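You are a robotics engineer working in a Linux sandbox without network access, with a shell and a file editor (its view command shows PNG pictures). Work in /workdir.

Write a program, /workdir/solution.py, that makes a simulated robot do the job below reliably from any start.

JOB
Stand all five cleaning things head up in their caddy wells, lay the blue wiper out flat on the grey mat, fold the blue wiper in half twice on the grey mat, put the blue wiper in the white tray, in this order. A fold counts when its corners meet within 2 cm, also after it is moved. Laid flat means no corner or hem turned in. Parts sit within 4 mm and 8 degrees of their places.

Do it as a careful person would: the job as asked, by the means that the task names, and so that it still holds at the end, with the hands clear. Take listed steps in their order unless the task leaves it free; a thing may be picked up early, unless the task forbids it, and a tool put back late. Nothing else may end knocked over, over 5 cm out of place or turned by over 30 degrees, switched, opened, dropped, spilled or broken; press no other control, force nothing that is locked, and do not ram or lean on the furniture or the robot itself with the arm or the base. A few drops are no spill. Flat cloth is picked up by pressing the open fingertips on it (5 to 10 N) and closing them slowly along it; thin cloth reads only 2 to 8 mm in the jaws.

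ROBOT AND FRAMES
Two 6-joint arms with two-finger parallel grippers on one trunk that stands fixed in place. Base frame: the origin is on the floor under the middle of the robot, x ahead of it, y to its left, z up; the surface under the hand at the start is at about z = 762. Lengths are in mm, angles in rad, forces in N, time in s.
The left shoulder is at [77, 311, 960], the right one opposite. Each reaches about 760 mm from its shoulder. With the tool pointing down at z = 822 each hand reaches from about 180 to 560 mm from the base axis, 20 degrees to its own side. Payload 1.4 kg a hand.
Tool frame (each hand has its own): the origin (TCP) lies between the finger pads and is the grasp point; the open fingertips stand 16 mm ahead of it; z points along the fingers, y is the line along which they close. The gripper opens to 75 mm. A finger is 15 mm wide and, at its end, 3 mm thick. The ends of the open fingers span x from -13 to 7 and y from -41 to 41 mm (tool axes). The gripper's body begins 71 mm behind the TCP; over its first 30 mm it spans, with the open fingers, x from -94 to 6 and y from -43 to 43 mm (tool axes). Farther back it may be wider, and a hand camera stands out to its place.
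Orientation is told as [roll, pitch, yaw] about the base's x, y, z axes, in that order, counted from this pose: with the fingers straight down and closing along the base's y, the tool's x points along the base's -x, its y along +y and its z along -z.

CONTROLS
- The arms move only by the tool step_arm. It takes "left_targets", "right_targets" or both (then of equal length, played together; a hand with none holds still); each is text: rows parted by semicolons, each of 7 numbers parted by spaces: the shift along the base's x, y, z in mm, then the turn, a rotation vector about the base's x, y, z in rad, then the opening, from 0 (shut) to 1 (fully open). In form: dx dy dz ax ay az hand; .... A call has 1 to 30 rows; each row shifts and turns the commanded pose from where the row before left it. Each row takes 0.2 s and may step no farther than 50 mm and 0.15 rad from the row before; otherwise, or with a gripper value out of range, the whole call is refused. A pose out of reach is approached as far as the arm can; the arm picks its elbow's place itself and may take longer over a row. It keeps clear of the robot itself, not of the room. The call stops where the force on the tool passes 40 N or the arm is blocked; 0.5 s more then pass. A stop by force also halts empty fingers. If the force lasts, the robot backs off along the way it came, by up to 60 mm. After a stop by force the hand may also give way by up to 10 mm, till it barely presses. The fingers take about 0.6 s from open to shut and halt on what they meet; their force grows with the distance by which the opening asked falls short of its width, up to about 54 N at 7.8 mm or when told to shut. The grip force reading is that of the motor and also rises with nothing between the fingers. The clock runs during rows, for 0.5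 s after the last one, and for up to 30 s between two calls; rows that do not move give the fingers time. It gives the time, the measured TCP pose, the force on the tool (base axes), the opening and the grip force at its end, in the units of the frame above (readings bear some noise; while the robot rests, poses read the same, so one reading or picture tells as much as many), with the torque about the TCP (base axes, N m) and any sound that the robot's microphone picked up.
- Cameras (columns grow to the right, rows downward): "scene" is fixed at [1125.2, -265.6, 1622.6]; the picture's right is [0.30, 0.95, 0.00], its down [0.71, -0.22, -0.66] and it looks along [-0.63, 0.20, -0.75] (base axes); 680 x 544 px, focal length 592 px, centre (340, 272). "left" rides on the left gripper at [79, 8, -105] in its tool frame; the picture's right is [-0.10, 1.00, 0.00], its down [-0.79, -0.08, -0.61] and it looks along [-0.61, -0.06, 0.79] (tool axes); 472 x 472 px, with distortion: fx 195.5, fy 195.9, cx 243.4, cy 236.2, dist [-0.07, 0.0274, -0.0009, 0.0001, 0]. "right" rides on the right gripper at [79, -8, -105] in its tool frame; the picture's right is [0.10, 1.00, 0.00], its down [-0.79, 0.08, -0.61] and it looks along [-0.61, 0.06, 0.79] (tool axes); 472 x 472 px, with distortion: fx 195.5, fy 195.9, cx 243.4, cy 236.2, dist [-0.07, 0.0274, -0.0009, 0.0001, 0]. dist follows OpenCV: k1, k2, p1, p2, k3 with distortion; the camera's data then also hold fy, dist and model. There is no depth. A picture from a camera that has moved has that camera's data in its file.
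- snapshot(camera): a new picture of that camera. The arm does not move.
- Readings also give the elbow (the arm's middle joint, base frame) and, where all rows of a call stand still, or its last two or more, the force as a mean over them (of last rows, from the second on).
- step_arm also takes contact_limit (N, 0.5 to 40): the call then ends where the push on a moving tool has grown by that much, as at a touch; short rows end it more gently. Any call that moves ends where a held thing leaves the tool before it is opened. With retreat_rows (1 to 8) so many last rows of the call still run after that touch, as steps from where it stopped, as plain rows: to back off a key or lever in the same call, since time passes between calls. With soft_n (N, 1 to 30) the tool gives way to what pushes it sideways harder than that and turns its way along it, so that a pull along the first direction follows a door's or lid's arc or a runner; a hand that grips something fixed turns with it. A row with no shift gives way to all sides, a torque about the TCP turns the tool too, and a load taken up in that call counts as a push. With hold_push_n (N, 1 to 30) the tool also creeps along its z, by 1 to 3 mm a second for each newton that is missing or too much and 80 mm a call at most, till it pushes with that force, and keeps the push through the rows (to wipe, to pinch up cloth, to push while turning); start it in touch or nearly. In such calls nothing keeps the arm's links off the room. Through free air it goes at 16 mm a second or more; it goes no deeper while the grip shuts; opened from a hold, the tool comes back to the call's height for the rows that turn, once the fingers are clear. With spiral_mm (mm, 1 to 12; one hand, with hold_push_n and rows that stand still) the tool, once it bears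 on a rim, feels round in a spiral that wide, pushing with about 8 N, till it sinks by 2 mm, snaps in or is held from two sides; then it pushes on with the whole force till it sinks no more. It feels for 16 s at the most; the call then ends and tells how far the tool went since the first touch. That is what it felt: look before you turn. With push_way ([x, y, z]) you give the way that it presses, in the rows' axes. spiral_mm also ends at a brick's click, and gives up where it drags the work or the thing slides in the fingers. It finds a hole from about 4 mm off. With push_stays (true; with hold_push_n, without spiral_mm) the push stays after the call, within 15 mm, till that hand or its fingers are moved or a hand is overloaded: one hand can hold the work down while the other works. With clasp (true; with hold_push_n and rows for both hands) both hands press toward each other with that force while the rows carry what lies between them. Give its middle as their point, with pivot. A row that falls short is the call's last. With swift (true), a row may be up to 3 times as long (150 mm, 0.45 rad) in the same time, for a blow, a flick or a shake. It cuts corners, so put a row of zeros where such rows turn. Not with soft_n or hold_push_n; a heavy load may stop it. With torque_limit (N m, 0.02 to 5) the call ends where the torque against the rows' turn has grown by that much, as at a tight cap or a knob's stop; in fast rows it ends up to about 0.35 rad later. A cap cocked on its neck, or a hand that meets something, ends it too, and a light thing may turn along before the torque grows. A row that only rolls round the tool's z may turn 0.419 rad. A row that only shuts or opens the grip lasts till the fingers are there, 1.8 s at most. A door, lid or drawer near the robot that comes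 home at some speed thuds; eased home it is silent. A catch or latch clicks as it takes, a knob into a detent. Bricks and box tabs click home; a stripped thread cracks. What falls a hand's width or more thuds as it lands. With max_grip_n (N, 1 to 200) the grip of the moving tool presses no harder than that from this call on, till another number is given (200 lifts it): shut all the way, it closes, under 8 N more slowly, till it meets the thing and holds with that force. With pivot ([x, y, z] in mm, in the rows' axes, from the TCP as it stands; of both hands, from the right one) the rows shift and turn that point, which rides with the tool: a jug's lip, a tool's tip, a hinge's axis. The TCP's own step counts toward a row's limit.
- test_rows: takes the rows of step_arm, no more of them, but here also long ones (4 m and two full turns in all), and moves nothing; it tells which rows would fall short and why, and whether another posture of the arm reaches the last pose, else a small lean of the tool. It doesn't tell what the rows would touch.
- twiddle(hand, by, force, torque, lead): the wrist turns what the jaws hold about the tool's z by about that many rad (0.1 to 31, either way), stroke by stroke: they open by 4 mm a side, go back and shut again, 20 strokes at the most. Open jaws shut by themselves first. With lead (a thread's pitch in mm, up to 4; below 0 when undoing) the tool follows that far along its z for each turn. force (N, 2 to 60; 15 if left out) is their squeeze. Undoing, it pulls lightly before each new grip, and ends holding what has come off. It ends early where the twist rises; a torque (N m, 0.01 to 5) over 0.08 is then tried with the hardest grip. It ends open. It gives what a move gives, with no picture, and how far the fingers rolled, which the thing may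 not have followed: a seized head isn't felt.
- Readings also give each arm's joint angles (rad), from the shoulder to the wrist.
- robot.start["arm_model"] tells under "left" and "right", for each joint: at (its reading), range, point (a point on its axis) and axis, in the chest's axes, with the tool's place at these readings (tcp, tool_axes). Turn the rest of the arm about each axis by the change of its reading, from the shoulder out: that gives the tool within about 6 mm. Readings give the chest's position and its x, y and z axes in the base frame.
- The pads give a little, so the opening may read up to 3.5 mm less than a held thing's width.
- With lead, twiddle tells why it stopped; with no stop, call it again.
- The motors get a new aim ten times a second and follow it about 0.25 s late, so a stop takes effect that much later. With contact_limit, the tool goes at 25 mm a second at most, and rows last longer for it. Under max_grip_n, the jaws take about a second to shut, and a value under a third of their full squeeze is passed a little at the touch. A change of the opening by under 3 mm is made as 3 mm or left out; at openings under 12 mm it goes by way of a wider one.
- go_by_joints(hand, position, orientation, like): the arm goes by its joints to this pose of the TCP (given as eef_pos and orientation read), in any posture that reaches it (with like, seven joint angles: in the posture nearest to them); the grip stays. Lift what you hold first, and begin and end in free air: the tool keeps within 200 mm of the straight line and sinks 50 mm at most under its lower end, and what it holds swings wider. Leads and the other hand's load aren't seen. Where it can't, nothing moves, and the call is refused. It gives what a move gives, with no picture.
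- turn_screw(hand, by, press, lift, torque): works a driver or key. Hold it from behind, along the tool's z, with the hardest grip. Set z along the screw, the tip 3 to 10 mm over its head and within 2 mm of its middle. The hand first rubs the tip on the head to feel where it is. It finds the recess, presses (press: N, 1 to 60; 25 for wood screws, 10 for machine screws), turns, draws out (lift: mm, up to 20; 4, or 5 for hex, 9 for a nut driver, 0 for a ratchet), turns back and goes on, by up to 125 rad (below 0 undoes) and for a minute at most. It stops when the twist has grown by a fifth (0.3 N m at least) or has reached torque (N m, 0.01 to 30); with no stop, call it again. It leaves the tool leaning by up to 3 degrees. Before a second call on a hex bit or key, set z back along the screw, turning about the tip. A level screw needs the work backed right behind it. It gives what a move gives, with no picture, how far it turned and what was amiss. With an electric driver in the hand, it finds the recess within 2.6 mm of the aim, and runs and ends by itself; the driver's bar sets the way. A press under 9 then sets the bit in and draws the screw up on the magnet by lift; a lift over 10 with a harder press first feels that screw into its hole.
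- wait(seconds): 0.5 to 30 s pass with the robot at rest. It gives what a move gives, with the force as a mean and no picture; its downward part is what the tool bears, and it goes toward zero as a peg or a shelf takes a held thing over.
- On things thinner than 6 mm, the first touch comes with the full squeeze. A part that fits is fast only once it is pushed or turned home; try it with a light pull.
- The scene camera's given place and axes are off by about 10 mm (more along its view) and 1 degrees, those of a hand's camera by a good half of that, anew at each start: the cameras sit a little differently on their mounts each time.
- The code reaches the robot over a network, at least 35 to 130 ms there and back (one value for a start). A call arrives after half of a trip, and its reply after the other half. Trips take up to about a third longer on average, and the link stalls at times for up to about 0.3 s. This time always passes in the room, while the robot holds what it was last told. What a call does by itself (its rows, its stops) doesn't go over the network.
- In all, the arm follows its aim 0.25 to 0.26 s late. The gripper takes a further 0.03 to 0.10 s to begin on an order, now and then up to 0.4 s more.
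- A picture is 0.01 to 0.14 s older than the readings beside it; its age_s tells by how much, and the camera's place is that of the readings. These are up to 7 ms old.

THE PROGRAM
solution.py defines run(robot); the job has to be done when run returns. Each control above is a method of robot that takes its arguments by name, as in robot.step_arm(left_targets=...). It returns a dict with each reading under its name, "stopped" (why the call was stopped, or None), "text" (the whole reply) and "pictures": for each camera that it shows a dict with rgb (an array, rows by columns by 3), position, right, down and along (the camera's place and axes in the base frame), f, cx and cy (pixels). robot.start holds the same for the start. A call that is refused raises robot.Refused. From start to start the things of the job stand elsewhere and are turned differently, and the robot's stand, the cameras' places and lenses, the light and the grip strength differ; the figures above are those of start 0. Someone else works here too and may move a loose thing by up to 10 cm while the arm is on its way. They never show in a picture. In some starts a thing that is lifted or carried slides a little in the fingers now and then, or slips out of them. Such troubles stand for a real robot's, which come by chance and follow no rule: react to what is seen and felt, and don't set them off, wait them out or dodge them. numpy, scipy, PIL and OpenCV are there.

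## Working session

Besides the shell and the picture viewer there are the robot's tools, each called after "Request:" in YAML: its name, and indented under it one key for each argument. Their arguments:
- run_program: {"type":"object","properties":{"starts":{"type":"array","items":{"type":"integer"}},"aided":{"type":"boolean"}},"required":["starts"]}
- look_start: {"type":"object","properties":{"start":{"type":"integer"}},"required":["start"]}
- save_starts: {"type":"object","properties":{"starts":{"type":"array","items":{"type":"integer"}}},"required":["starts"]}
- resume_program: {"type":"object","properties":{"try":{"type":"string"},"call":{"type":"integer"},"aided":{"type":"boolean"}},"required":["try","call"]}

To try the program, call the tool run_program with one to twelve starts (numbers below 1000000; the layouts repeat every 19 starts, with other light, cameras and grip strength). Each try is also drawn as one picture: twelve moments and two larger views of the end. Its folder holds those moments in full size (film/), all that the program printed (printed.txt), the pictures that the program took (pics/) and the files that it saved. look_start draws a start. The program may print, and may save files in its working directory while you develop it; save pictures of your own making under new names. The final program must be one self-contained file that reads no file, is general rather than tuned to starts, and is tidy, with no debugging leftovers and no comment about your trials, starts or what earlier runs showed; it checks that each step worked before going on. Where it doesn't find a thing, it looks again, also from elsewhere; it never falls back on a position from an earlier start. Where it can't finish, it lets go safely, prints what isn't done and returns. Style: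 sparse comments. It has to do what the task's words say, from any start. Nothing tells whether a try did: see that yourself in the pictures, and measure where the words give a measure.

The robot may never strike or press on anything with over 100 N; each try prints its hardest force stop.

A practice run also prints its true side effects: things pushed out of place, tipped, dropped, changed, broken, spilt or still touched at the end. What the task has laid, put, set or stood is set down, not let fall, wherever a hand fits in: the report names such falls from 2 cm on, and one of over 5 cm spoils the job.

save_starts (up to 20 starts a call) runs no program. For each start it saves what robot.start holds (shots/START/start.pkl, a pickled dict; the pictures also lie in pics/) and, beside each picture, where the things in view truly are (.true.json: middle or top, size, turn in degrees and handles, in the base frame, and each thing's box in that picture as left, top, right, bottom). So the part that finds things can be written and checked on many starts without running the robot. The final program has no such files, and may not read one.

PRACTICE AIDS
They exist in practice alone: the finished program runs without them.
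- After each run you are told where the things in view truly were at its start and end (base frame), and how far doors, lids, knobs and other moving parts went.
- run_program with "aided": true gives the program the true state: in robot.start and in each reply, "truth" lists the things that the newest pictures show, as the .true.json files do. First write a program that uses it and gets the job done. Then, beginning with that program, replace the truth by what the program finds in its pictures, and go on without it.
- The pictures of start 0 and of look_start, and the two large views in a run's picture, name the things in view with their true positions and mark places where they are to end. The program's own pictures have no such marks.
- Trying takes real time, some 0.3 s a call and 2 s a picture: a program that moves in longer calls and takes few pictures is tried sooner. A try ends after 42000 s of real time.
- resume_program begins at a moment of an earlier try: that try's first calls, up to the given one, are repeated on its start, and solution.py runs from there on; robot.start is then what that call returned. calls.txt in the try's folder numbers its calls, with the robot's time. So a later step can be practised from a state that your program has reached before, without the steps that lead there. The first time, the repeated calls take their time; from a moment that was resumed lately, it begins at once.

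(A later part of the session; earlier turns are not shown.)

View /workdir/v/a.png

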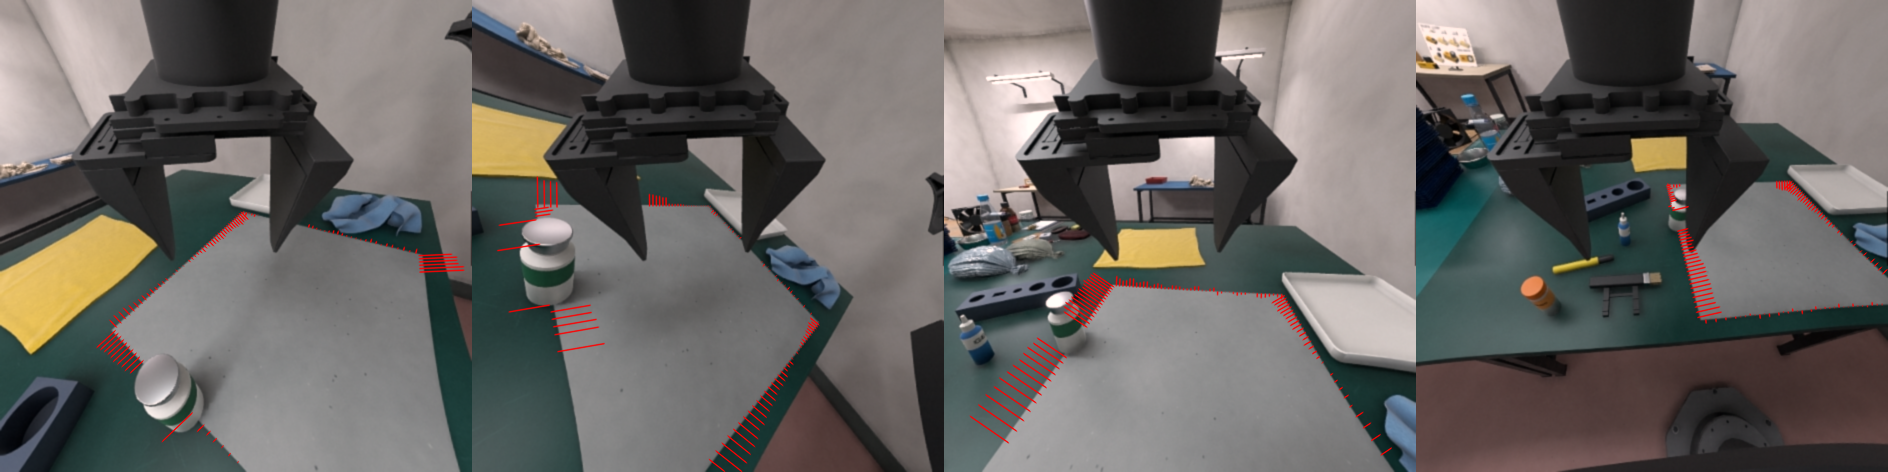

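```bash
cd /workdir && ls && wc -l src/*.py && cat src/plan.py src/stow.py src/find.py
```

```text
an1.py
an2.py
an3.py
an4.py
an5.py
an6.py
an7.py
an8.py
b.sh
build.py
cal.pkl
close.pkl
dev.py
ed.py
exp_a.py
exp_c.py
exp_d.py
exp_e.py
exp_h.py
exp_i.py
exp_j.py
exp_k.py
exp_lib.py
exp_m.py
exp_p.py
exp_s.py
exp_t.py
exp_u.py
exp_w.py
exp_x.py
exp_y.py
fake.py
lay_all.py
lg.sh
lg2.sh
lt.py
lv.sh
mont.py
oc.py
old
parts.txt
pics
runs
sa.py
sc.py
sd.py
sf.py
sh.py
shots
show.py
solution.py
sp.py
sq.py
src
st.py
start0
sv.py
sv2.py
sv3.py
t_d.py
t_f.py
t_p.py
t_q.py
tv.py
v
v.py
   144 src/arm.py
   115 src/cam.py
   502 src/cloth.py
   102 src/debug.py
   100 src/find.py
    99 src/folds.py
    79 src/geom.py
    86 src/kin.py
    32 src/lab.py
    38 src/models.py
   143 src/plan.py
   262 src/rig.py
   167 src/shape.py
    95 src/sheet.py
    54 src/space.py
   271 src/stow.py
  2289 total
GRIP_HEIGHTS = {"alcohol dispenser": (37, 44, 52), "swab tube": (44, 58), "flux pen": (56, 66, 76),
                "board brush": (56, 66, 76, 86), "gel bottle": (37, 46)}
SQUEEZE = {"alcohol dispenser": 30, "swab tube": 20, "flux pen": 35, "board brush": 40, "gel bottle": 20}
DEPTH, WIDER = 30.0, 13.0
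ANY_SPIN, FLIPS = np.arange(24) * np.pi / 12, np.array([0, np.pi])
# The place is given in the caddy's frame; a move without a well ends on the mat.
Move = namedtuple("Move", "cost name grasp spin well place")


def spun(T, spins):
    return T @ np.array([pose(R=R) for R in turns(Z, np.atleast_1d(spins))]).reshape(np.shape(spins) + (4, 4))


def seat(caddy, well):
    return caddy.pose @ pose((WELLS[well][0], 0, CADDY_TOP - DEPTH))


def width_in(shape, grasp):
    half = shape.sections[0][2]
    return 2 * (half if shape.round else np.abs(grasp[:2, 1]) @ half)


def filling(shape):
    """Balls that fill a thing, in its own frame."""
    heights = np.linspace(shape.radius * 0.7, shape.length - shape.radius * 0.7, 7)
    return np.c_[np.outer(heights, Z), np.full(7, shape.radius)]


def places(rig, name, well, standing=False):
    """Poses for a thing in its own well, leaning in another, or on a free part of the mat; each with its half turn next."""
    shape = SHAPES[name]
    if well == name:
        poses = spun(seat(rig.solids["caddy"], well), ANY_SPIN[:12 if shape.round else 1])
    elif well:
        poses = spun(seat(rig.solids["caddy"], well), ANY_SPIN) @ pose((0, 4.5, 1.5), rot(0.28 * X))
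    else:
        spots = [rig.mat.pose[:3, 3] + (x, y, 0) for x in (0, 70) for y in (60, 130)]
        poses = [pose(spot, rot(yaw / 2 * Z)) if standing else
                 pose(spot + np.min(shape.sections[0][2]) * Z, lying(yaw)) @ pose(-shape.length / 2 * Z)
                 for spot in spots for yaw in ANY_SPIN[::2]]
        gaps = [min(body.gap(apply(T, filling(shape)[:, :3])).min() for other, body in rig.solids.items() if other != name) for T in poses]
        poses = np.array(poses)[np.array(gaps) >= min(60, max(gaps) - 20)]
    return np.concatenate([spun(T, FLIPS) for T in poses])


def grasps(name, standing):
    """Tool poses in a thing's frame, each with a cost. With a lean above zero the camera sees the thing's foot."""
    shape, found = SHAPES[name], []
    if standing:
        ways = [(lean, 7 * np.sin(lean) - 3 * np.cos(lean), 0.8 * abs(lean - 0.15) + 2 * max(-lean, 0)) for lean in np.arange(-0.75, 1.21, 0.15)]
    else:
        ways = [(sign * lean, sign * (under - corner * np.cos(lean) - np.sin(lean)), abs(lean - 1.1) + cost + 0.04 * (10 - under) ** 2)
                for sign, corner, cost in ((1, 8, 0), (-1, 5, 3.5)) for lean in np.arange(0.7, 1.51, 0.1) for under in (3.5, 6.5, 10)]
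    for side, height, (lean, deeper, cost) in itertools.product((np.pi / 2, 0)[:1 + (standing and not shape.round)], GRIP_HEIGHTS[name], ways):
        grasp = at_tip(height * Z + deeper * heading(side), tool_pose((0, 0, 0), side, lean, side))
        hand = hand_balls(width_in(shape, grasp) + WIDER)
        if (shape.gap(apply(grasp, hand[:, :3])) - hand[:, 3]).min() > 4:
            found.append((grasp, cost + 0.005 * height))
    return (np.array(column) for column in zip(*found))


def crowding(gap, least=2.0, ample=14.0):
    return np.where(gap < least, np.inf, (1.5 * np.maximum(ample - gap, 0) / (ample - least)) ** 2)


class Ways:
    """The costs of moving a thing: by grasp, by the pose in which it is taken and by the pose in which it is set down."""

    def __init__(self, rig, name, sources, well, targets, failed=(), grasp=None):
        self.rig, self.name, self.well, self.sources, self.targets = rig, name, well, sources, targets
        self.grasps, self.cost = grasps(name, sources[0, 2, 2] > 0.7) if grasp is None else (grasp[None], np.zeros(1))
        for move in failed:
            self.cost += (move.name == name) * 2 * (np.linalg.norm(self.grasps - move.grasp, axis=(1, 2)) < 5)
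        self.ends = [self.rate(sources, WIDER) if grasp is None else (np.zeros((1, 1)), {}), self.rate(targets, 8)]

    def rate(self, poses, wider):
        """What each grasp at each pose costs by itself, and what each other thing adds when loose and when stowed."""
        arm, solids, shape = self.rig.left, self.rig.solids, SHAPES[self.name]
        tools = poses @ self.grasps[:, None]
        joints = np.array([arm.joints_for(pose(rise * Z) @ tools) for rise in (0, 60)])
        own = crowding(arm.chain.margin(joints).min(0), 0.06, 0.25) / 2 + 6 * np.abs(tools[..., 2, 1])
        own += crowding(joints[..., 2].min(0), 0.4, 1.0)
        able = np.isfinite(own)
        widths = np.array([round(width_in(shape, grasp)) for grasp in self.grasps])[able.nonzero()[0]]
        centres, radii = arm.balls(tools[able], 0)
        for width in set(widths):
            centres[widths == width] = arm.balls(tools[able][widths == width], width + wider)[0]
        centres, radii = centres[:, len(arm.load):], radii[len(arm.load):]
        heights = centres[..., 2] - radii - TABLE
        own[able] += crowding(heights[:, radii < 15].min(1), -2.5, 0) + crowding(heights[:, radii > 15].min(1), 8, 60) / 2
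        own[able] += crowding(np.min([room((centres + rise * Z, radii), []) for rise in (0, 35, 70)], 0), 2, 24)
        gap = lambda body: nearness((centres, radii), body)
        own[able] += sum(crowding(gap(solids[name]), 0.5, 5) / 2 for name in ("caddy", "rest") if name in solids)
        extras, feet = {}, poses[able.nonzero()[1], :3, 3]
        sight = np.linspace(feet, centres[:, -13], 12, axis=1) + 35 * Z, np.full(12, 5.0)
        for name in SHAPES.keys() & solids.keys() - {self.name}:
            extras[name] = np.zeros((2,) + own.shape)
            for extra, body in zip(extras[name], (solids[name], Body(SHAPES[name], seat(solids["caddy"], name)))):
                extra[able] = crowding(gap(body)) + (nearness(sight, body) < 0)
                extra[:, body.gap(poses[:, :3, 3] + 12 * poses[:, :3, 2]) < np.min(shape.sections[0][2]) - 4] = np.inf
        return own, extras

    def costs(self, done):
        taking, setting = (own + sum(extra[int(name in done)] for name, extra in extras.items()) for own, extras in self.ends)
        return self.cost[:, None], taking, setting

    def onward(self, done):
        """The least cost from each source pose or its half turn."""
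        grasping, taking, setting = self.costs(done)
        return (grasping + taking + setting.min(1, keepdims=True)).min(0).reshape(-1, 2).min(1).repeat(2)

    def best(self, done=(), more=0):
        grasping, taking, setting = self.costs(done)
        costs = grasping + taking.min(1, keepdims=True) + setting + more
        grasp, target = np.unravel_index(costs.argmin(), costs.shape)
        spin = inv(self.sources[0]) @ self.sources[taking[grasp].argmin()]
        return Move(costs.min(), self.name, self.grasps[grasp], spin, self.well, inv(self.rig.solids["caddy"].pose) @ self.targets[target])


def plan_moves(rig, names, failed=()):
    """The moves that stow these things, in the order that leaves the hand the most room."""
    rolls = np.add.outer(FLIPS, (0, -0.13, 0.13, -0.26, 0.26, -0.39, 0.39)).ravel()
    direct, detours = {}, {name: [] for name in names}
    for name in names:
        body = rig.solids[name]
        lies = body.pose[2, 2] < 0.7
        sources = spun(body.pose, FLIPS if not body.shape.round else rolls if lies else ANY_SPIN)
        direct[name] = Ways(rig, name, sources, name, places(rig, name, name), failed)
        if max(direct[name].best(done).cost for done in ((), names)) > 4:
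            # On the mat or in a round well the hand can take a thing anew from a better side.
            for well in [None] * int(lies) + ["swab tube"] * (not body.shape.round and "swab tube" in names):
                stops = places(rig, name, well)
                detours[name].append((Ways(rig, name, sources, well, stops, failed), Ways(rig, name, stops, name, direct[name].targets, failed)))

    @functools.cache
    def best(name, done):
        moves = [there.best(done, onward.onward(done) + (2.5 if there.well else 1)) for there, onward in detours[name]]
        return min([direct[name].best(done), *moves], key=lambda move: move.cost)

    def total(moves):
        return sum(min(move.cost, 100 - k) - k * sum(other.name == move.name for other in failed) for k, move in enumerate(moves))

    return min(([best(name, frozenset(order[:k])) for k, name in enumerate(order)] for order in itertools.permutations(names)), key=total)
def upright_of(T):
    """The pose of a round thing with its spin taken out."""
    axis = T[:3, 2]
    across = unit(np.cross(Y, axis) if axis[2] > 0.7 else np.cross(Z, axis))
    return pose(T[:3, 3], np.c_[across, np.cross(axis, across), axis])


class Stower:
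    """Finds the cleaning things and stands them in their wells with the left hand."""

    LOOKS = ((330, 480, 990, -0.9, 0.1), (300, 300, 1000, 0, 0), (330, 150, 990, 0.9, 0.1), (490, 360, 970, 0.2, 0.4))
    MORE_LOOKS = ((420, 560, 960, 0.3, 0.3), (590, 300, 950, 0, 0.7), (480, 80, 960, 0.3, 0.4), (300, 60, 980, -0.6, 0.1))

    def __init__(self, rig):
        self.rig, self.arm, self.solids = rig, rig.left, rig.solids
        self.held = None

    def others(self, name):
        return [body for other, body in self.solids.items() if other not in (name, "rest", "tray")]

    def locate_caddy(self, views, *more):
        """Finds the caddy, or corrects its pose and that of the things in it."""
        old, others = self.solids.get("caddy"), self.others("caddy") + list(more)
        body = old and refitted(views, old, others, 0.6)
        if not old or body.share < 0.6:
            left = FIELD[..., 1] > self.rig.mat.pose[1, 3] - 100
            boxes = likely_boxes(views, "slate", CADDY_HALF, TABLE + CADDY_TOP, np.arange(36) * np.pi / 36, left)
            boxes = [T for box in boxes for T in spun(box, FLIPS) if not old or T[:3, 0] @ old.pose[:3, 0] > 0]
            body = fitted(views, CADDY, boxes + [body.pose] if old else boxes, others, (10, 7, 4, 2, 2))
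        compare(self.rig, "caddy", "caddy", body, body and old and (body.pose - old.pose)[:3, 3])  #DBG
        if not body or body.share < 0.4 or body.found < 30:
            return False
        for name in filter(self.seated, SHAPES):
            self.solids[name].pose = body.pose @ inv(old.pose) @ self.solids[name].pose
        self.solids["caddy"] = body
        return True

    def locate(self, views, name):
        """Looks for a thing where it was last seen, and else all over these pictures."""
        shape, others, old = SHAPES[name], self.others(name), self.solids.pop(name, None)
        known = refitted(views, old or Body(shape, seat(self.solids["caddy"], name)), others, 0.4)
        bodies = [known] * int(known.share > 0.22 and known.support > 0.22)
        if known.share < 0.5 or known.support < 0.5:
            body = fitted(views, shape, likely_poses(views, name), others)
            bodies += [body] * bool(body and body.share > 0.38 and body.support > 0.35 and body.found > 35)
        compare(self.rig, "locate", name, max(bodies, key=merit) if bodies else known, "" if bodies else "LOST")  #DBG
        if bodies:
            self.note(name, max(bodies, key=merit))
        return bool(bodies)

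    def note(self, name, body):
        if body.shape.round:
            body.pose = upright_of(body.pose)
        self.solids[name] = body
        if name == "board brush" and abs(body.pose[2, 2]) < 0.1 and abs(body.pose[2, 3] - TABLE - RAIL - 5) < 4:
            rest = pose(level(apply(body.pose, 62.5 * Z)) + TABLE * Z, rot(bearing(np.cross(Z, body.pose[:3, 2])) * Z))
            self.solids.setdefault("rest", Body(REST, rest @ pose(-19 * X)))

    def survey(self):
        rig, arm, views = self.rig, self.arm, []
        STATE["tag"] = "find"  #DBG
        for looks in (self.LOOKS, self.MORE_LOOKS):
            for x, y, z, yaw, lean in looks:
                rig.travel(arm, leaned(arm, tool_pose((x, y, z), yaw, lean, yaw))[0], 1.0)
                views.append(rig.learn(arm) if len(arm.sightings) < 12 else rig.look(arm.side))
            views.append(rig.look("scene"))
            if self.locate_caddy(views) and all([self.locate(views, name) for name in SHAPES]):
                return
        if "caddy" not in self.solids:
            raise Trouble("the caddy isn't in sight")

    def seated(self, name):
        if name not in self.solids:
            return False
        off = inv(seat(self.solids["caddy"], name)) @ self.solids[name].pose
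        return norm(off[:2, 3] + 45 * off[:2, 2]) < 5 and abs(off[2, 3]) < 5 and off[2, 2] > 0.98

    def confirm(self, views, name):
        """Corrects a thing's pose by these pictures."""
        body = refitted(views, self.solids[name], self.others(name), 0.5)
        compare(self.rig, "confirm", name, body)  #DBG
        if body.share < 0.3 or body.support < 0.2:
            raise Trouble(f"the {name} isn't where it was seen")
        self.note(name, body)

    def descend(self, goal, heights, point=TIP):
        """Comes down in steps, each aimed beyond its goal by what the arm trailed in the one before; gives the last lag."""
        arm = self.arm
        lag = lambda: np.clip(apply(arm.aim, point) - apply(arm.pose, point), -12, 12)
        for height in heights:
            if not self.rig.move({arm: shifted(goal, height * Z + lag())}, 5):
                raise Trouble("the left hand was stopped")
        return lag()

    def take(self, move):
        rig, arm, name, shape = self.rig, self.arm, move.name, SHAPES[move.name]
        goal = lambda: self.solids[name].pose @ move.spin @ move.grasp
        width, top = width_in(shape, move.grasp), apply(self.solids[name].pose, shape.length * Z)[2]
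        centres, radii = arm.balls(goal())
        near = max(top + 18 - tip_of(goal())[2], 40)
        STATE["tag"] = "hover"  #DBG
        high = TABLE + 140 - (centres[:-12, 2] - radii[:-12]).min()
        rig.travel(arm, leaned(arm, shifted(goal(), max(high, near + 20) * Z))[0], min(1.0, (width + WIDER) / 75))
        views = [rig.look(arm.side)]
        self.confirm(views, name)
        rig.move({arm: leaned(arm, shifted(goal(), near * Z), margin=0.03)}, 20)
        views.append(rig.look(arm.side))
        self.confirm(views, name)
        if not rig.allows({arm: [goal(), shifted(goal(), 20 * Z)]}, -2, skip=[name, "rest", "caddy"]):
            raise Trouble(f"there is no room to take the {name}")
        self.descend(goal(), (near - 12, 14, 5, 0))
        log("at", arm.tip - tip_of(goal()), arm.force)  #DBG
        rig.grip({arm: 0.0}, 3, max_grip_n=SQUEEZE[name])
        log("gap", arm.gap - width, arm.squeeze)  #DBG
        if abs(arm.gap - width + 1.5) > 4.5:
            raise Trouble(f"the fingers missed the {name}")
        # The jaws centre the thing and set it square to them.
        off = twist_between(np.eye(4), inv(arm.pose) @ goal()) * vec(1, 0, 1, 0, 1, 0)
        self.hold(self.solids.pop(name).shape, nudged(np.eye(4), off) @ inv(move.grasp))
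        rig.move({arm: shifted(arm.pose, 45 * Z)}, 12)

    def hold(self, shape, held):
        balls = filling(shape)
        self.held, self.arm.load = held, np.c_[apply(held, balls[:, :3]), balls[:, 3]]

    def check_hold(self, move):
        if self.arm.gap < width_in(SHAPES[move.name], move.grasp) - 6:
            raise Trouble(f"the {move.name} has slipped in the fingers")

    def sight(self, move):
        """Measures in one picture how the thing sits in the hand and where its well is."""
        arm, shape = self.arm, SHAPES[move.name]
        view, tries = self.rig.look(arm.side), []
        for shift, turn, reaches in ((1.2, 1.5, (5, 3, 2, 2)), (5, 12, (24, 16, 10, 6, 3, 2))):
            T, lever = arm.pose @ self.held, np.kron(np.eye(2), arm.pose[:3, :3])
            lever[:3, 3:] = np.cross(arm.pose[:3, :3].T, T[:3, 3] - arm.tip).T
            tries.append(Body(shape, T, lever @ spread_of((shift, 0.7, shift), (0.7, turn, 0.7)) @ lever.T))
            align([view], tries[-1:], reaches, self.others(move.name))
        thing = tries[int(tries[1].found > 1.25 * tries[0].found + 3)]
        compare(self.rig, "sight%d" % tries.index(thing), move.name, thing, apply(inv(arm.pose), thing.pose[:3, 3]) - self.held[:3, 3])  #DBG
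        self.hold(shape, inv(arm.pose) @ thing.pose)
        if move.well and not self.locate_caddy([view], thing):
            raise Trouble("the caddy isn't where it was seen")

    def goal(self, move):
        return self.solids["caddy"].pose @ move.place @ inv(self.held)

    def bring(self, move):
        """Brings the thing over its place; gives the move, planned anew if the thing or the caddy has shifted too far."""
        rig, arm = self.rig, self.arm
        for _ in range(4):
            before = self.goal(move)
            STATE["tag"] = "sight"  #DBG
            rig.travel(arm, leaned(arm, shifted(before, (DEPTH + 25) * Z), margin=0.04)[0])
            self.check_hold(move)
            self.sight(move)
            if not rig.allows({arm: [self.goal(move), shifted(self.goal(move), (DEPTH + 15) * Z)]}, -2, skip=["caddy"]):
                move = self.replan(move, move.well)
            elif norm(twist_between(before, self.goal(move)) * vec(1, 1, 1, 100, 100, 100)) < 5:
                return move
        raise Trouble(f"the hand can't bring the {move.name} to its place")

    def replan(self, move, well):
        shape = SHAPES[move.name]
        targets = places(self.rig, move.name, well, standing=shape.length < 100)
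        new = Ways(self.rig, move.name, np.eye(4)[None], well, targets, grasp=inv(self.held)).best()
        if np.isinf(new.cost):
            raise Trouble(f"the hand can't bring the {move.name} to its place")
        return new

    def enter(self, move, attempt):
        """Dips one edge of the foot into the well, draws it against the wall and rights the thing, pressing lightly."""
        rig, arm, shape, foot = self.rig, self.arm, SHAPES[move.name], self.held[:3, 3]
        mouth = shifted(self.goal(move) @ self.held, DEPTH * Z + 1.3 * np.sqrt(attempt) * heading(2.4 * attempt))
        radius = norm(shape.sections[0][2])
        angle = 0.8 / np.sqrt(radius)

        def tilted(way, part, ahead, up, force=np.zeros(3)):
            return arm.pushing(nudged(mouth, np.r_[ahead * way + up * Z, part * angle * np.cross(Z, way)]) @ inv(self.held), force, foot)

        def ease(way):
            path = np.array([tilted(way, 1, -3, 15), tilted(way, 1, 0, -1, 1.5 * way - 2 * Z)])
            space = min(arm.chain.margin(arm.joints_for(path)).min() * 80, rig.clearance({arm: path}, skip=["caddy"]).min(), 6)
            return space - abs(abs(way @ path[0, :3, 1]) - attempt % 3 / 2) + 2 * min(arm.joints_for(path[0])[2], 1)

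        way = max((heading(bearing(mouth[:3, 0]) + k * np.pi / 4) for k in range(1, 9, 1 if shape.round else 2)), key=ease)
        while angle > 0.1 and ease(way) < 2:
            angle *= 0.8
        lag = self.descend(tilted(way, 1, -3, radius * angle), (14, 8, 5, 3), foot)
        log("rim", apply(arm.pose, foot) - apply(tilted(way, 1, -3, radius * angle + 3), foot), "way", way, "%.1f ease %.1f angle %.2f" % (way @ arm.pose[:3, 1], ease(way), angle))  #DBG
        stops = [tilted(way, 1, -3, 0, -Z), tilted(way, 1, 0, -1, 1.5 * way - 2 * Z), tilted(way, 0.3, 0, -2, way - 3 * Z), tilted(way, 0, 0, -3, -2.5 * Z)]
        rig.move({arm: [shifted(T, lag) for T in stops]}, 6)
        log("in", apply(arm.pose, foot) - mouth[:3, 3], arm.force)  #DBG
        return apply(arm.pose, foot)[2] < mouth[2, 3] - 6

    def set_down(self, move):
        rig, arm = self.rig, self.arm
        for attempt in range(9):
            move = self.bring(move)
            goal, foot = self.goal(move), self.held[:3, 3]
            short = lambda: apply(arm.pose, foot)[2] - apply(goal, foot)[2]
            if move.well != move.name:
                self.descend(goal, (DEPTH + 14, DEPTH + 8, DEPTH + 4, 12, -2), foot)
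            elif self.enter(move, attempt):
                goal = shifted(goal, level(apply(arm.pose, foot) - apply(goal, foot)) / 2)
                rig.move({arm: [goal, arm.pushing(shifted(goal, -3 * Z), -2 * Z, foot)]}, 6)
                if short() > 3:
                    log("WIGGLE", short())  #DBG
                    rocked = [nudged(goal, np.r_[-3 * Z + 4 * heading(k * np.pi / 2) * (k < 6), 0, 0, 0]) for k in range(7)]
                    rig.move({arm: [arm.pushing(T, -4 * Z, foot) for T in rocked]}, 6)
            log("home", apply(arm.pose, foot) - apply(self.goal(move), foot), arm.force)  #DBG
            self.check_hold(move)
            if short() < 12:
                return self.release(move, self.goal(move) @ self.held)
            rig.move({arm: [arm.pose, shifted(arm.pose, (DEPTH + 25 - short()) * Z)]}, 8)
        raise Trouble(f"the {move.name} doesn't go into its well")

    def release(self, move, place):
        rig, arm, shape = self.rig, self.arm, SHAPES[move.name]
        rig.move({arm: arm.pose}, 6)
        rig.grip({arm: min(1.0, (max(arm.gap, width_in(shape, move.grasp)) + 8) / 75)}, max_grip_n=200)
        self.note(move.name, Body(shape, place))
        self.held, arm.load = None, np.zeros((0, 4))
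        rise = max(apply(place, shape.length * Z)[2] + 20 - arm.tip[2], 40)
        rig.play({arm: leaned(arm, between(arm.aim, shifted(arm.aim, rise * Z), 6), margin=0.03)})

    def let_go(self, move):
        """Sets the thing down on the mat, if the hand still has it, and draws the hand clear."""
        arm = self.arm
        if self.held is not None and arm.gap > 3:
            try:
                self.rig.move({arm: leaned(arm, shifted(arm.pose, 35 * Z), margin=0.03)}, 12)
                return self.set_down(self.replan(move, None))
            except Trouble:
                log("LAST RESORT", why())  #DBG
                low = np.min(apply(arm.pose, arm.load[:, :3])[:, 2] - arm.load[:, 3]) - MAT_TOP
                goal = leaned(arm, shifted(arm.pose, level(self.rig.mat.pose[:3, 3] + 130 * Y - arm.tip) - low * Z))[0]
                self.rig.travel(arm, shifted(goal, 40 * Z))
                self.descend(goal, (15, -2))
        if self.held is not None:
            self.release(move, arm.pose @ self.held)
        elif arm.opening < 0.1:
            self.release(move, self.solids[move.name].pose)

    def stow_all(self):
        """Gives the names of the things that aren't in their wells at the end."""
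        failed, idle, unseated = [], 0, lambda: [name for name in SHAPES if not self.seated(name)]
        for left in range(12, -1, -1):
            self.survey()
            checkpoint(self.rig, "found")  #DBG
            if not unseated() or not left or idle == 2:
                break
            idle += 1
            while names := [name for name in unseated() if name in self.solids]:
                move = plan_moves(self.rig, names, failed)[0]
                log("MOVE", move.name, move.well == move.name, "cost %.1f lean %.1f h%.0f" % (move.cost, np.arctan2(-move.grasp[2, 0], -move.grasp[2, 2]), tip_of(move.grasp)[2]), move.well)  #DBG
                if np.isinf(move.cost):
                    break
                idle = 0
                try:
                    self.take(move)
                    self.set_down(move)
                except Trouble as trouble:
                    log("TROUBLE", trouble, why()); STATE["tag"] = "trouble"; self.rig.look("left"); self.rig.look("scene")  #DBG
                    failed.append(move)
                    self.let_go(move)
                    break
                checkpoint(self.rig, "stowed")  #DBG
                if move.well != move.name:
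                    break
        return unseated()
MARKS = {"alcohol dispenser": 1, "swab tube": 1, "flux pen": 0, "board brush": 2, "gel bottle": 0}
CELL = 5.0
FIELD = np.stack(np.meshgrid(np.arange(150, 860, CELL), np.arange(-720, 760, CELL), [0], indexing="ij"), -1)[:, :, 0]


def agreed(views, points, colour):
    """The share of the views that show this colour at each point."""
    found, shown = np.sum([view.evidence(points, colour) for view in views], 0)
    return np.float32(found / (shown + 0.3))


def section_support(views, section, feet, axes, others=()):
    """How well a section's colour shows on the near side of a thing, and not beside it."""
    foot, top, half, _, colour = section
    middles = feet[..., None, :] + axes[..., None, :] * np.linspace(foot, top, 3 + int(top - foot) // 20)[1:-1, None]
    total, weights = 0, 0.3
    for view in views:
        across = np.cross(axes[..., None, :], unit(view.eye - middles))
        found, shown = view.evidence(middles + np.min(half) * np.cross(unit(across), axes[..., None, :]), colour)
        shown = shown & ~hidden(middles, view.eye, others) if others else shown
        beside = sum(view.evidence(middles + way * (np.max(half) + 10) * unit(across), colour)[0] for way in (-1, 1))
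        sharpness = np.minimum(2 * view.focal[0] / np.linalg.norm(view.eye - middles, axis=-1), 1)
        weight = shown * sharpness ** 2 * np.clip(np.linalg.norm(across, axis=-1) * 2 - 0.4, 0, 1)
        total += (weight * found * (1 - beside * (0.25 if colour in ("white", "frosted", "black") else 0.5))).mean(-1)
        weights += weight.mean(-1)
    return (total + 0.15 * bool(others)) / weights


def support(views, shape, poses, others=()):
    shares = [section_support(views, section, poses[..., :3, 3], poses[..., :3, 2], others) for section in shape.sections if section[4]]
    return np.exp(np.log(np.add(shares, 0.02)).mean(0))


def lying(yaw):
    return rot(yaw * Z) @ rot(np.pi / 2 * X)


def likely_poses(views, name):
    """Poses, standing or lying, at which the pictures show a cleaning thing's colours; the best first."""
    shape, poses = SHAPES[name], []
    mark, thickness = shape.sections[MARKS[name]], np.min(shape.sections[0][2])
    height = (mark[0] + mark[1]) / 2
    best = lambda score, count: FIELD.reshape(-1, 3)[np.argsort(-score.ravel())[:count]]
    poses += [pose(foot + TABLE * Z) for foot in best(section_support(views, mark, FIELD + TABLE * Z, Z), 150)]
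    for z in (TABLE + thickness, TABLE + RAIL + thickness):
        found = agreed(views, FIELD + z * Z, mark[4])
        found = cv2.blur(found, (3, 3)) - cv2.blur(found, (13, 13))
        spots = np.concatenate([best(found, 100), best(found * (found == ndimage.maximum_filter(found, 5)), 40)]) + z * Z
        poses += [pose(spot - height * R[:, 2], R) for R in map(lying, np.arange(48) * np.pi / 24) for spot in spots]
    poses = np.array(poses)
    return distinct(poses, support(views, shape, poses), shape.length * Z)


def distinct(poses, scores, end, count=5):
    kept = []
    while len(kept) < count and scores.max() > 0.1:
        kept.append(poses[scores.argmax()])
        moved = poses - kept[-1]
        scores = np.where(np.linalg.norm(moved[:, :3, 3], axis=1) + np.linalg.norm(moved[:, :3] @ np.r_[end, 1], axis=1) < 30 * len(kept), 0, scores)
    return kept


def likely_boxes(views, colour, half, z, yaws, free=True):
    """Poses of level rectangles of this colour that stand out from what is round them."""
    own, bare = (agreed(views, FIELD + z * Z, name) * free for name in (colour, "table"))
    ticks = np.arange(-40, 41) * CELL
    offsets = np.stack(np.meshgrid(ticks, ticks, [0], indexing="ij"), -1)[:, :, 0]
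    poses, scores = [], []
    for yaw in yaws:
        out = (np.abs(offsets @ rot(yaw * Z))[..., :2] - half).max(-1)
        inner, ring = (np.float32(mask / mask.sum()) for mask in (out < 0, (out > 0) & (out < 25)))
        score = cv2.filter2D(own, -1, inner - ring) - cv2.filter2D(bare, -1, inner)
        poses.append(pose(FIELD.reshape(-1, 3)[score.argmax()] + TABLE * Z, rot(yaw * Z)))
        scores.append(score.max())
    return distinct(np.array(poses), np.array(scores), half[0] * X, 3)


def fitted(views, shape, poses, others=(), reaches=(7, 4, 2, 2)):
    """The body whose outline fits the pictures best, starting from each of these poses."""
    bodies = []
    for T in poses:
        tilt = 0.7 if T[2, 2] > 0.99 else 8 if T[2, 2] > 0.1 else 1.5
        bodies.append(Body(shape, T, spread_of(vec(1, 1, 0.3 if tilt < 1 else 0.5) * reaches[0], (tilt, tilt, 5))))
        align(views, bodies[-1:], reaches, others)
        bodies[-1].spread = None
        bodies[-1].support = float(support(views, shape, bodies[-1].pose, others)) if shape in SHAPES.values() else 1.0
    return max(bodies, key=merit, default=None)


def merit(body):
    return body.share * body.support * body.found ** 0.5


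def refitted(views, old, others, enough):
    """A body fitted near its old pose or, where too little of its outline is found there, farther off."""
    near = fitted(views, old.shape, [old.pose], others)
    if near.share > enough:
        return near
    far = fitted(views, old.shape, [old.pose], others, (20, 14, 9, 6, 4, 2, 2))
    return far if merit(far) > 1.3 * merit(near) else near
```

```bash
cd /workdir && cat src/models.py src/shape.py && cat exp_lib.py exp_h.py exp_c.py b.sh
```

```text
TABLE, MAT_TOP, RAIL = 760.0, 761.2, 10.0
MAT_HALF = vec(195.3, 200.3)
CADDY_HALF, CADDY_TOP = (106.0, 29.0), 35.7
# Each well's place along the caddy and its half size.
WELLS = {"alcohol dispenser": (-76.0, 22.5), "swab tube": (-24.0, 15.5), "flux pen": (14.0, 7.9),
         "board brush": (48.0, (10.7, 6.7)), "gel bottle": (86.0, 11.7)}
SHAPES = {
    "alcohol dispenser": Shape([(0, 34.7, 22.2, 22.2, "white"), (34.7, 60.3, 22, 22, "green"),
                                (60.3, 64, 22.2, 22.2, "white"), (64, 72, 22.2, 15, "white"),
                                (72, 86, 14, 14, None), (86, 92, 15, 18, None)]),
    "swab tube": Shape([(0, 35, 15, 15, "frosted"), (35, 67.8, 15.2, 15.2, "orange"), (67.8, 71, 15, 15, None),
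                        (71, 85, 15.5, 15.5, "orange")]),
    "flux pen": Shape([(0.5, 88.3, 7.5, 7.5, "yellow"), (88.3, 119, 7.5, 6.7, "black")]),
    "board brush": Shape([(0, 98, (10, 5), (10, 5), "black"), (98, 109.5, (10, 5), (10, 5), None),
                          (109.5, 128, (9.3, 5), (9.3, 5), "bristle")]),
    "gel bottle": Shape([(0, 32.7, 11, 11, "blue"), (32.7, 54.9, 11.3, 11.3, "white"), (54.9, 62.7, 11, 8.3, "blue"),
                         (62.7, 73.2, 6.7, 6.7, "white"), (73.2, 88, 3, 2, None)]),
}


def mat_shape():
    shape = Shape([(-2, 0, MAT_HALF, MAT_HALF, None)], step=9, beside="table")
    shape.add_rim(shape.ring(MAT_HALF, 0), "mat")
    return shape


def caddy_shape():
    shape = Shape([(0, CADDY_TOP, CADDY_HALF, CADDY_HALF, None)], step=4)
    shape.add_rim(shape.ring(CADDY_HALF, CADDY_TOP), "slate")
    for place, half in WELLS.values():
        shape.add_rim(Shape([(0, 1, half, half, None)]).ring(half, CADDY_TOP) + place * X, "slate", hole=True)
    return shape


MAT, CADDY = mat_shape(), caddy_shape()
TRAY = Shape([(0, 25, (109, 109), (110, 110), "tray")], step=8, hollow=Shape([(-50, 80, (102, 102), (102, 102), None)]))
REST = Shape([(0, RAIL + 1, (41, 31), (41, 31), None)], hollow=Shape([(-50, 80, (90, 20), (90, 20), None)]))
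BEAM = Body(Shape([(0, 62, (160, 434), (160, 434), None)]), pose((0, 0, 794)))
class Shape:
    """A stack of round or oblong sections along z: (foot, top, half size at foot, at top, colour)."""

    def __init__(self, sections, step=3.0, beside=None, hollow=None):
        self.sections, self.step, self.beside, self.hollow = sections, step, beside, hollow
        self.round = np.isscalar(sections[0][2])
        self.length = max(section[1] for section in sections)
        self.radius = max(norm(np.atleast_1d(half)) for section in sections for half in section[2:4])
        self.edges = []
        for foot, top, low, high, colour in sections:
            if colour:
                self.add_solid(self.ring(low, foot), self.ring(high, top), colour)

    def ring(self, half, z):
        if self.round:
            angles = np.arange(40) * np.pi / 20
            return np.c_[half * np.cos(angles), half * np.sin(angles), np.full(40, z)]
        return np.c_[np.array([[1, -1], [1, 1], [-1, 1], [-1, -1]]) * half, np.full(4, z)]

    def add_edge(self, a, b, faces, colour):
        count = max(1, round(norm(b - a) / self.step))
        for f in (np.arange(count) + 0.5) / count:
            self.edges.append((a + f * (b - a), unit(b - a), *faces, min(1.0, norm(b - a) / self.step), colour))
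        self.table = None

    def add_solid(self, low, high, colour):
        sides = unit(np.cross(np.roll(low, -1, 0) - low, high - low))
        for k, side in enumerate(sides):
            after = (k + 1) % len(low)
            self.add_edge(low[k], low[after], (side, -Z, side - Z), colour)
            self.add_edge(high[k], high[after], (side, Z, side + Z), colour)
            self.add_edge(low[k], high[k], (side, sides[k - 1], side + sides[k - 1]), colour)

    def add_rim(self, ring, colour, hole=False):
        """The border of a level face: an edge from whichever side above it is seen."""
        for a, b in zip(ring, np.roll(ring, -1, 0)):
            self.add_edge(a, b, (Z, -Z, np.cross(b - a, -Z if hole else Z)), colour)

    def gap(self, local):
        """Distance of points from the surface, below zero inside."""
        gaps = []
        for foot, top, low, high, _ in self.sections:
            f = np.clip((local[..., 2] - foot) / (top - foot), 0, 1)
            if self.round:
                across = [np.hypot(local[..., 0], local[..., 1]) - (low + f * (high - low))]
            else:
                across = [np.abs(local[..., k]) - (low[k] + f * (high[k] - low[k])) for k in (0, 1)]
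            parts = np.array(across + [np.maximum(foot - local[..., 2], local[..., 2] - top)])
            gaps.append(np.sqrt((np.maximum(parts, 0) ** 2).sum(0)) + np.minimum(parts.max(0), 0))
        return np.maximum(np.min(gaps, 0), -self.hollow.gap(local) if self.hollow else -np.inf)

    def outline(self, eye):
        """Points of the outline seen from eye, with tangent, outward direction, weight and colour."""
        if self.table is None:
            self.table = [np.array(column) for column in zip(*self.edges)]
        point, tangent, first, second, out, weight, colour = self.table
        toward = unit(eye - point)
        keep = ((first * toward).sum(1) > 0) != ((second * toward).sum(1) > 0)
        return point[keep], tangent[keep], unit(out[keep]), weight[keep], colour[keep]


class Body:
    """A shape at a pose, with the covariance of that pose (None where it is taken as known)."""

    def __init__(self, shape, T=None, spread=None):
        self.shape, self.pose, self.spread = shape, T, spread
        self.found = self.share = self.support = 0.0

    def gap(self, points):
        return self.shape.gap(apply(inv(self.pose), points))


def spread_of(shift, turn):
    return np.diag(np.r_[np.broadcast_to(shift, 3), np.radians(np.broadcast_to(turn, 3))] ** 2)


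def hidden(points, eye, solids):
    out = np.zeros(len(points), bool)
    if len(points) and solids:
        runs = np.r_[np.arange(2, 30, 3.0), np.arange(30, 220, 6.0)]
        along = points[:, None] + unit(eye - points)[:, None] * runs[:, None]
        for solid in solids:
            out |= solid.gap(along).min(1) < -0.3
    return out


def find_edges(view, pixels, normals, colours, reach, beside):
    """Searches along each normal for the place where its colour ends."""
    offsets = np.arange(-reach - 3, reach + 3.01, 0.5)
    profile = view.sample(pixels[:, None] + normals[:, None] * offsets[:, None])
    width = len(offsets) - 12
    part = lambda shift: profile[:, 6 + shift:6 + shift + width]
    inner, outer = (part(-3) + part(-4)) / 2, (part(3) + part(4)) / 2
    slope = np.linalg.norm(part(1) - part(-1), axis=2)
    score = np.zeros(slope.shape)
    for colour in set(colours):
        rows = colours == colour
        other = likeness(outer[rows], beside) if beside else 1 - likeness(outer[rows], colour)
        if colour == "slate":
            other = np.maximum(other, np.clip((inner[rows].sum(2) / (outer[rows].sum(2) + 1) - 1.1) * 4, 0, 1))
        score[rows] = likeness(inner[rows], colour) * other
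    score *= slope / (slope + 0.06 * inner.max(2) + 3) * np.exp(-0.4 * (offsets[6:-6] / reach) ** 2)
    score[:, 1:-1] *= (slope[:, 1:-1] >= slope[:, :-2]) & (slope[:, 1:-1] >= slope[:, 2:])
    best = score[:, 1:-1].argmax(1) + 1
    rows = np.arange(len(pixels))
    before, peak, after = (slope[rows, best + k] for k in (-1, 0, 1))
    found = offsets[6:-6][best] + 0.25 * (before - after) / np.minimum(before - 2 * peak + after, -1e-3)
    found = pixels + normals * found[:, None]
    return found, (score[rows, best] > 0.15) & view.shows(found)


def match_outline(view, body, reach, solids):
    point, tangent, out, weight, colour = body.shape.outline(apply(inv(body.pose), view.eye))
    world = apply(body.pose, point)
    pixels = view.project(world)
    keep = view.shows(pixels)
    keep[keep] = ~hidden(world[keep], view.eye, solids)
    if not keep.any():
        return None
    point, world, pixels, weight = point[keep], world[keep], pixels[keep], weight[keep]
    tangent = view.project(world + 0.1 * tangent[keep] @ body.pose[:3, :3].T) - pixels
    normal = unit(np.c_[tangent[:, 1], -tangent[:, 0]])
    outward = view.project(world + 0.1 * out[keep] @ body.pose[:3, :3].T) - pixels
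    normal *= np.where((outward * normal).sum(1) < 0, -1, 1)[:, None]
    weight = weight * np.minimum(np.linalg.norm(tangent, axis=1) * 10 * body.shape.step / 3, 1.5)
    found, good = find_edges(view, pixels, normal, colour[keep], reach, body.shape.beside)
    return point[good], found[good], normal[good], weight[good], weight.sum()


def align(views, bodies, reaches=(8, 4, 2, 2), others=()):
    """Moves the uncertain cameras and bodies until the outlines lie on the pictures' edges."""
    free = [item for item in (*views, *bodies) if item.spread is not None]
    slot = {id(item): slice(6 * k, 6 * k + 6) for k, item in enumerate(free)}
    start = [item.pose for item in free]
    prior = np.zeros((6 * len(free),) * 2)
    for item in free:
        prior[slot[id(item)], slot[id(item)]] = np.linalg.inv(item.spread)
    x = np.zeros(len(prior))
    solids = [body for body in (*bodies, *others) if body.shape.length > 3]
    for reach in reaches:
        matches = [(view, body, match_outline(view, body, reach, solids)) for view in views for body in bodies]
        matches = [match for match in matches if match[2] is not None]
        for scale in (reach / 2, reach / 4, reach / 5):
            info, pull = np.zeros_like(prior), np.zeros_like(x)
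            tally = {id(body): [0.0, 1e-6] for body in bodies}
            for view, body, (point, found, normal, weight, total) in matches:
                world = apply(body.pose, point)
                pixels = view.project(world)
                miss = ((pixels - found) * normal).sum(1)
                slope = np.stack([((view.project(world + 0.1 * a) - pixels) * normal).sum(1) * 10 for a in (X, Y, Z)], 1)
                J = np.zeros((len(point), len(x)))
                for item, sign in ((view, -1), (body, 1)):
                    if id(item) in slot:
                        J[:, slot[id(item)]] = sign * np.c_[slope, np.cross(world - item.pose[:3, 3], slope)]
                w = weight / (1 + (miss / max(scale, 0.5)) ** 2) ** 2 / (0.7 + 0.3 * reach) ** 2 * 2
                info += J.T @ (J * w[:, None])
                pull += J.T @ (w * miss)
                tally[id(body)][0] += weight[np.abs(miss) < 1.2].sum()
                tally[id(body)][1] += total
            if free:
                x -= np.linalg.solve(info + prior, pull + prior @ x)
            for item, first in zip(free, start):
                item.pose = nudged(first, x[slot[id(item)]])
    for body in bodies:
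        body.found, body.share = tally[id(body)][0], tally[id(body)][0] / tally[id(body)][1]
    for item in free:
        item.info = info[slot[id(item)], slot[id(item)]]
def true_solids(rig):
    for t in rig.robot.start['truth']:
        n={'cleaning caddy':'caddy','white tray':'tray','cleaning gel bottle':'gel bottle'}.get(t['name'],t['name'])
        sh={**SHAPES,'caddy':CADDY,'tray':TRAY}.get(n)
        if n=='wiper tray': rig.solids['tray']=Body(TRAY,pose(fixed(rig,vec(*t['top'][:2],TABLE)),rot(np.radians(t['yaw'])*Z)))
        elif sh and n!='tray':
            R=rot(np.radians(t['yaw'])*Z)
            if t['tilt']>45: R=R@rot(np.pi/2*X)
            rig.solids[n]=Body(sh,pose(fixed(rig,np.array(t['centre']))-R[:,2]*t['size'][2]/2,R))
def setup(robot):
    if RESUME:
        rig,STATE['more']=restore(robot)
        if 'caddy' not in rig.solids: true_solids(rig)
        return rig
    rig=Rig(Spy(robot)); rig.find_mat(); true_solids(rig); STATE['more']={}
    rig.park(rig.left)
    for arm in (rig.right,rig.left):
        rig.calibrate(arm); e=arm.error
        log(arm.side,len(arm.sightings),len(arm.tips),np.degrees(e[:6]),e[6:9],np.degrees(e[9:12]),e[12:15],np.degrees(e[15:18]))
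        rig.park(arm)
    checkpoint(rig,'cal')
    return rig
def run(robot):
    import traceback
    rig=setup(robot)
    try: main(rig)
    except Exception: log(traceback.format_exc()[-700:]); print('EXCEPTION')
    dump(rig)
def main(rig):
    s = Stower(rig)
    if 'rest' not in rig.solids: rig.solids.clear()
    try: log("LEFT", s.stow_all())
    except Trouble as t: log('TROUBLE', t, why())
    seats(rig)
def main(rig):
    w = Folder(rig)
    try:
        w.spread(); checkpoint(rig, 'flat')
        w.fold_once(); w.fold_again(); w.put_away(); log('DONE')
    except Trouble as t: log('TROUBLE', t, why())
#!/bin/bash
# b.sh "a.py b.py" [checkpoint glob]
cat /workdir/exp_lib.py $1 > /tmp/main.py; python3 /workdir/build.py /tmp/main.py "${@:2}"
```

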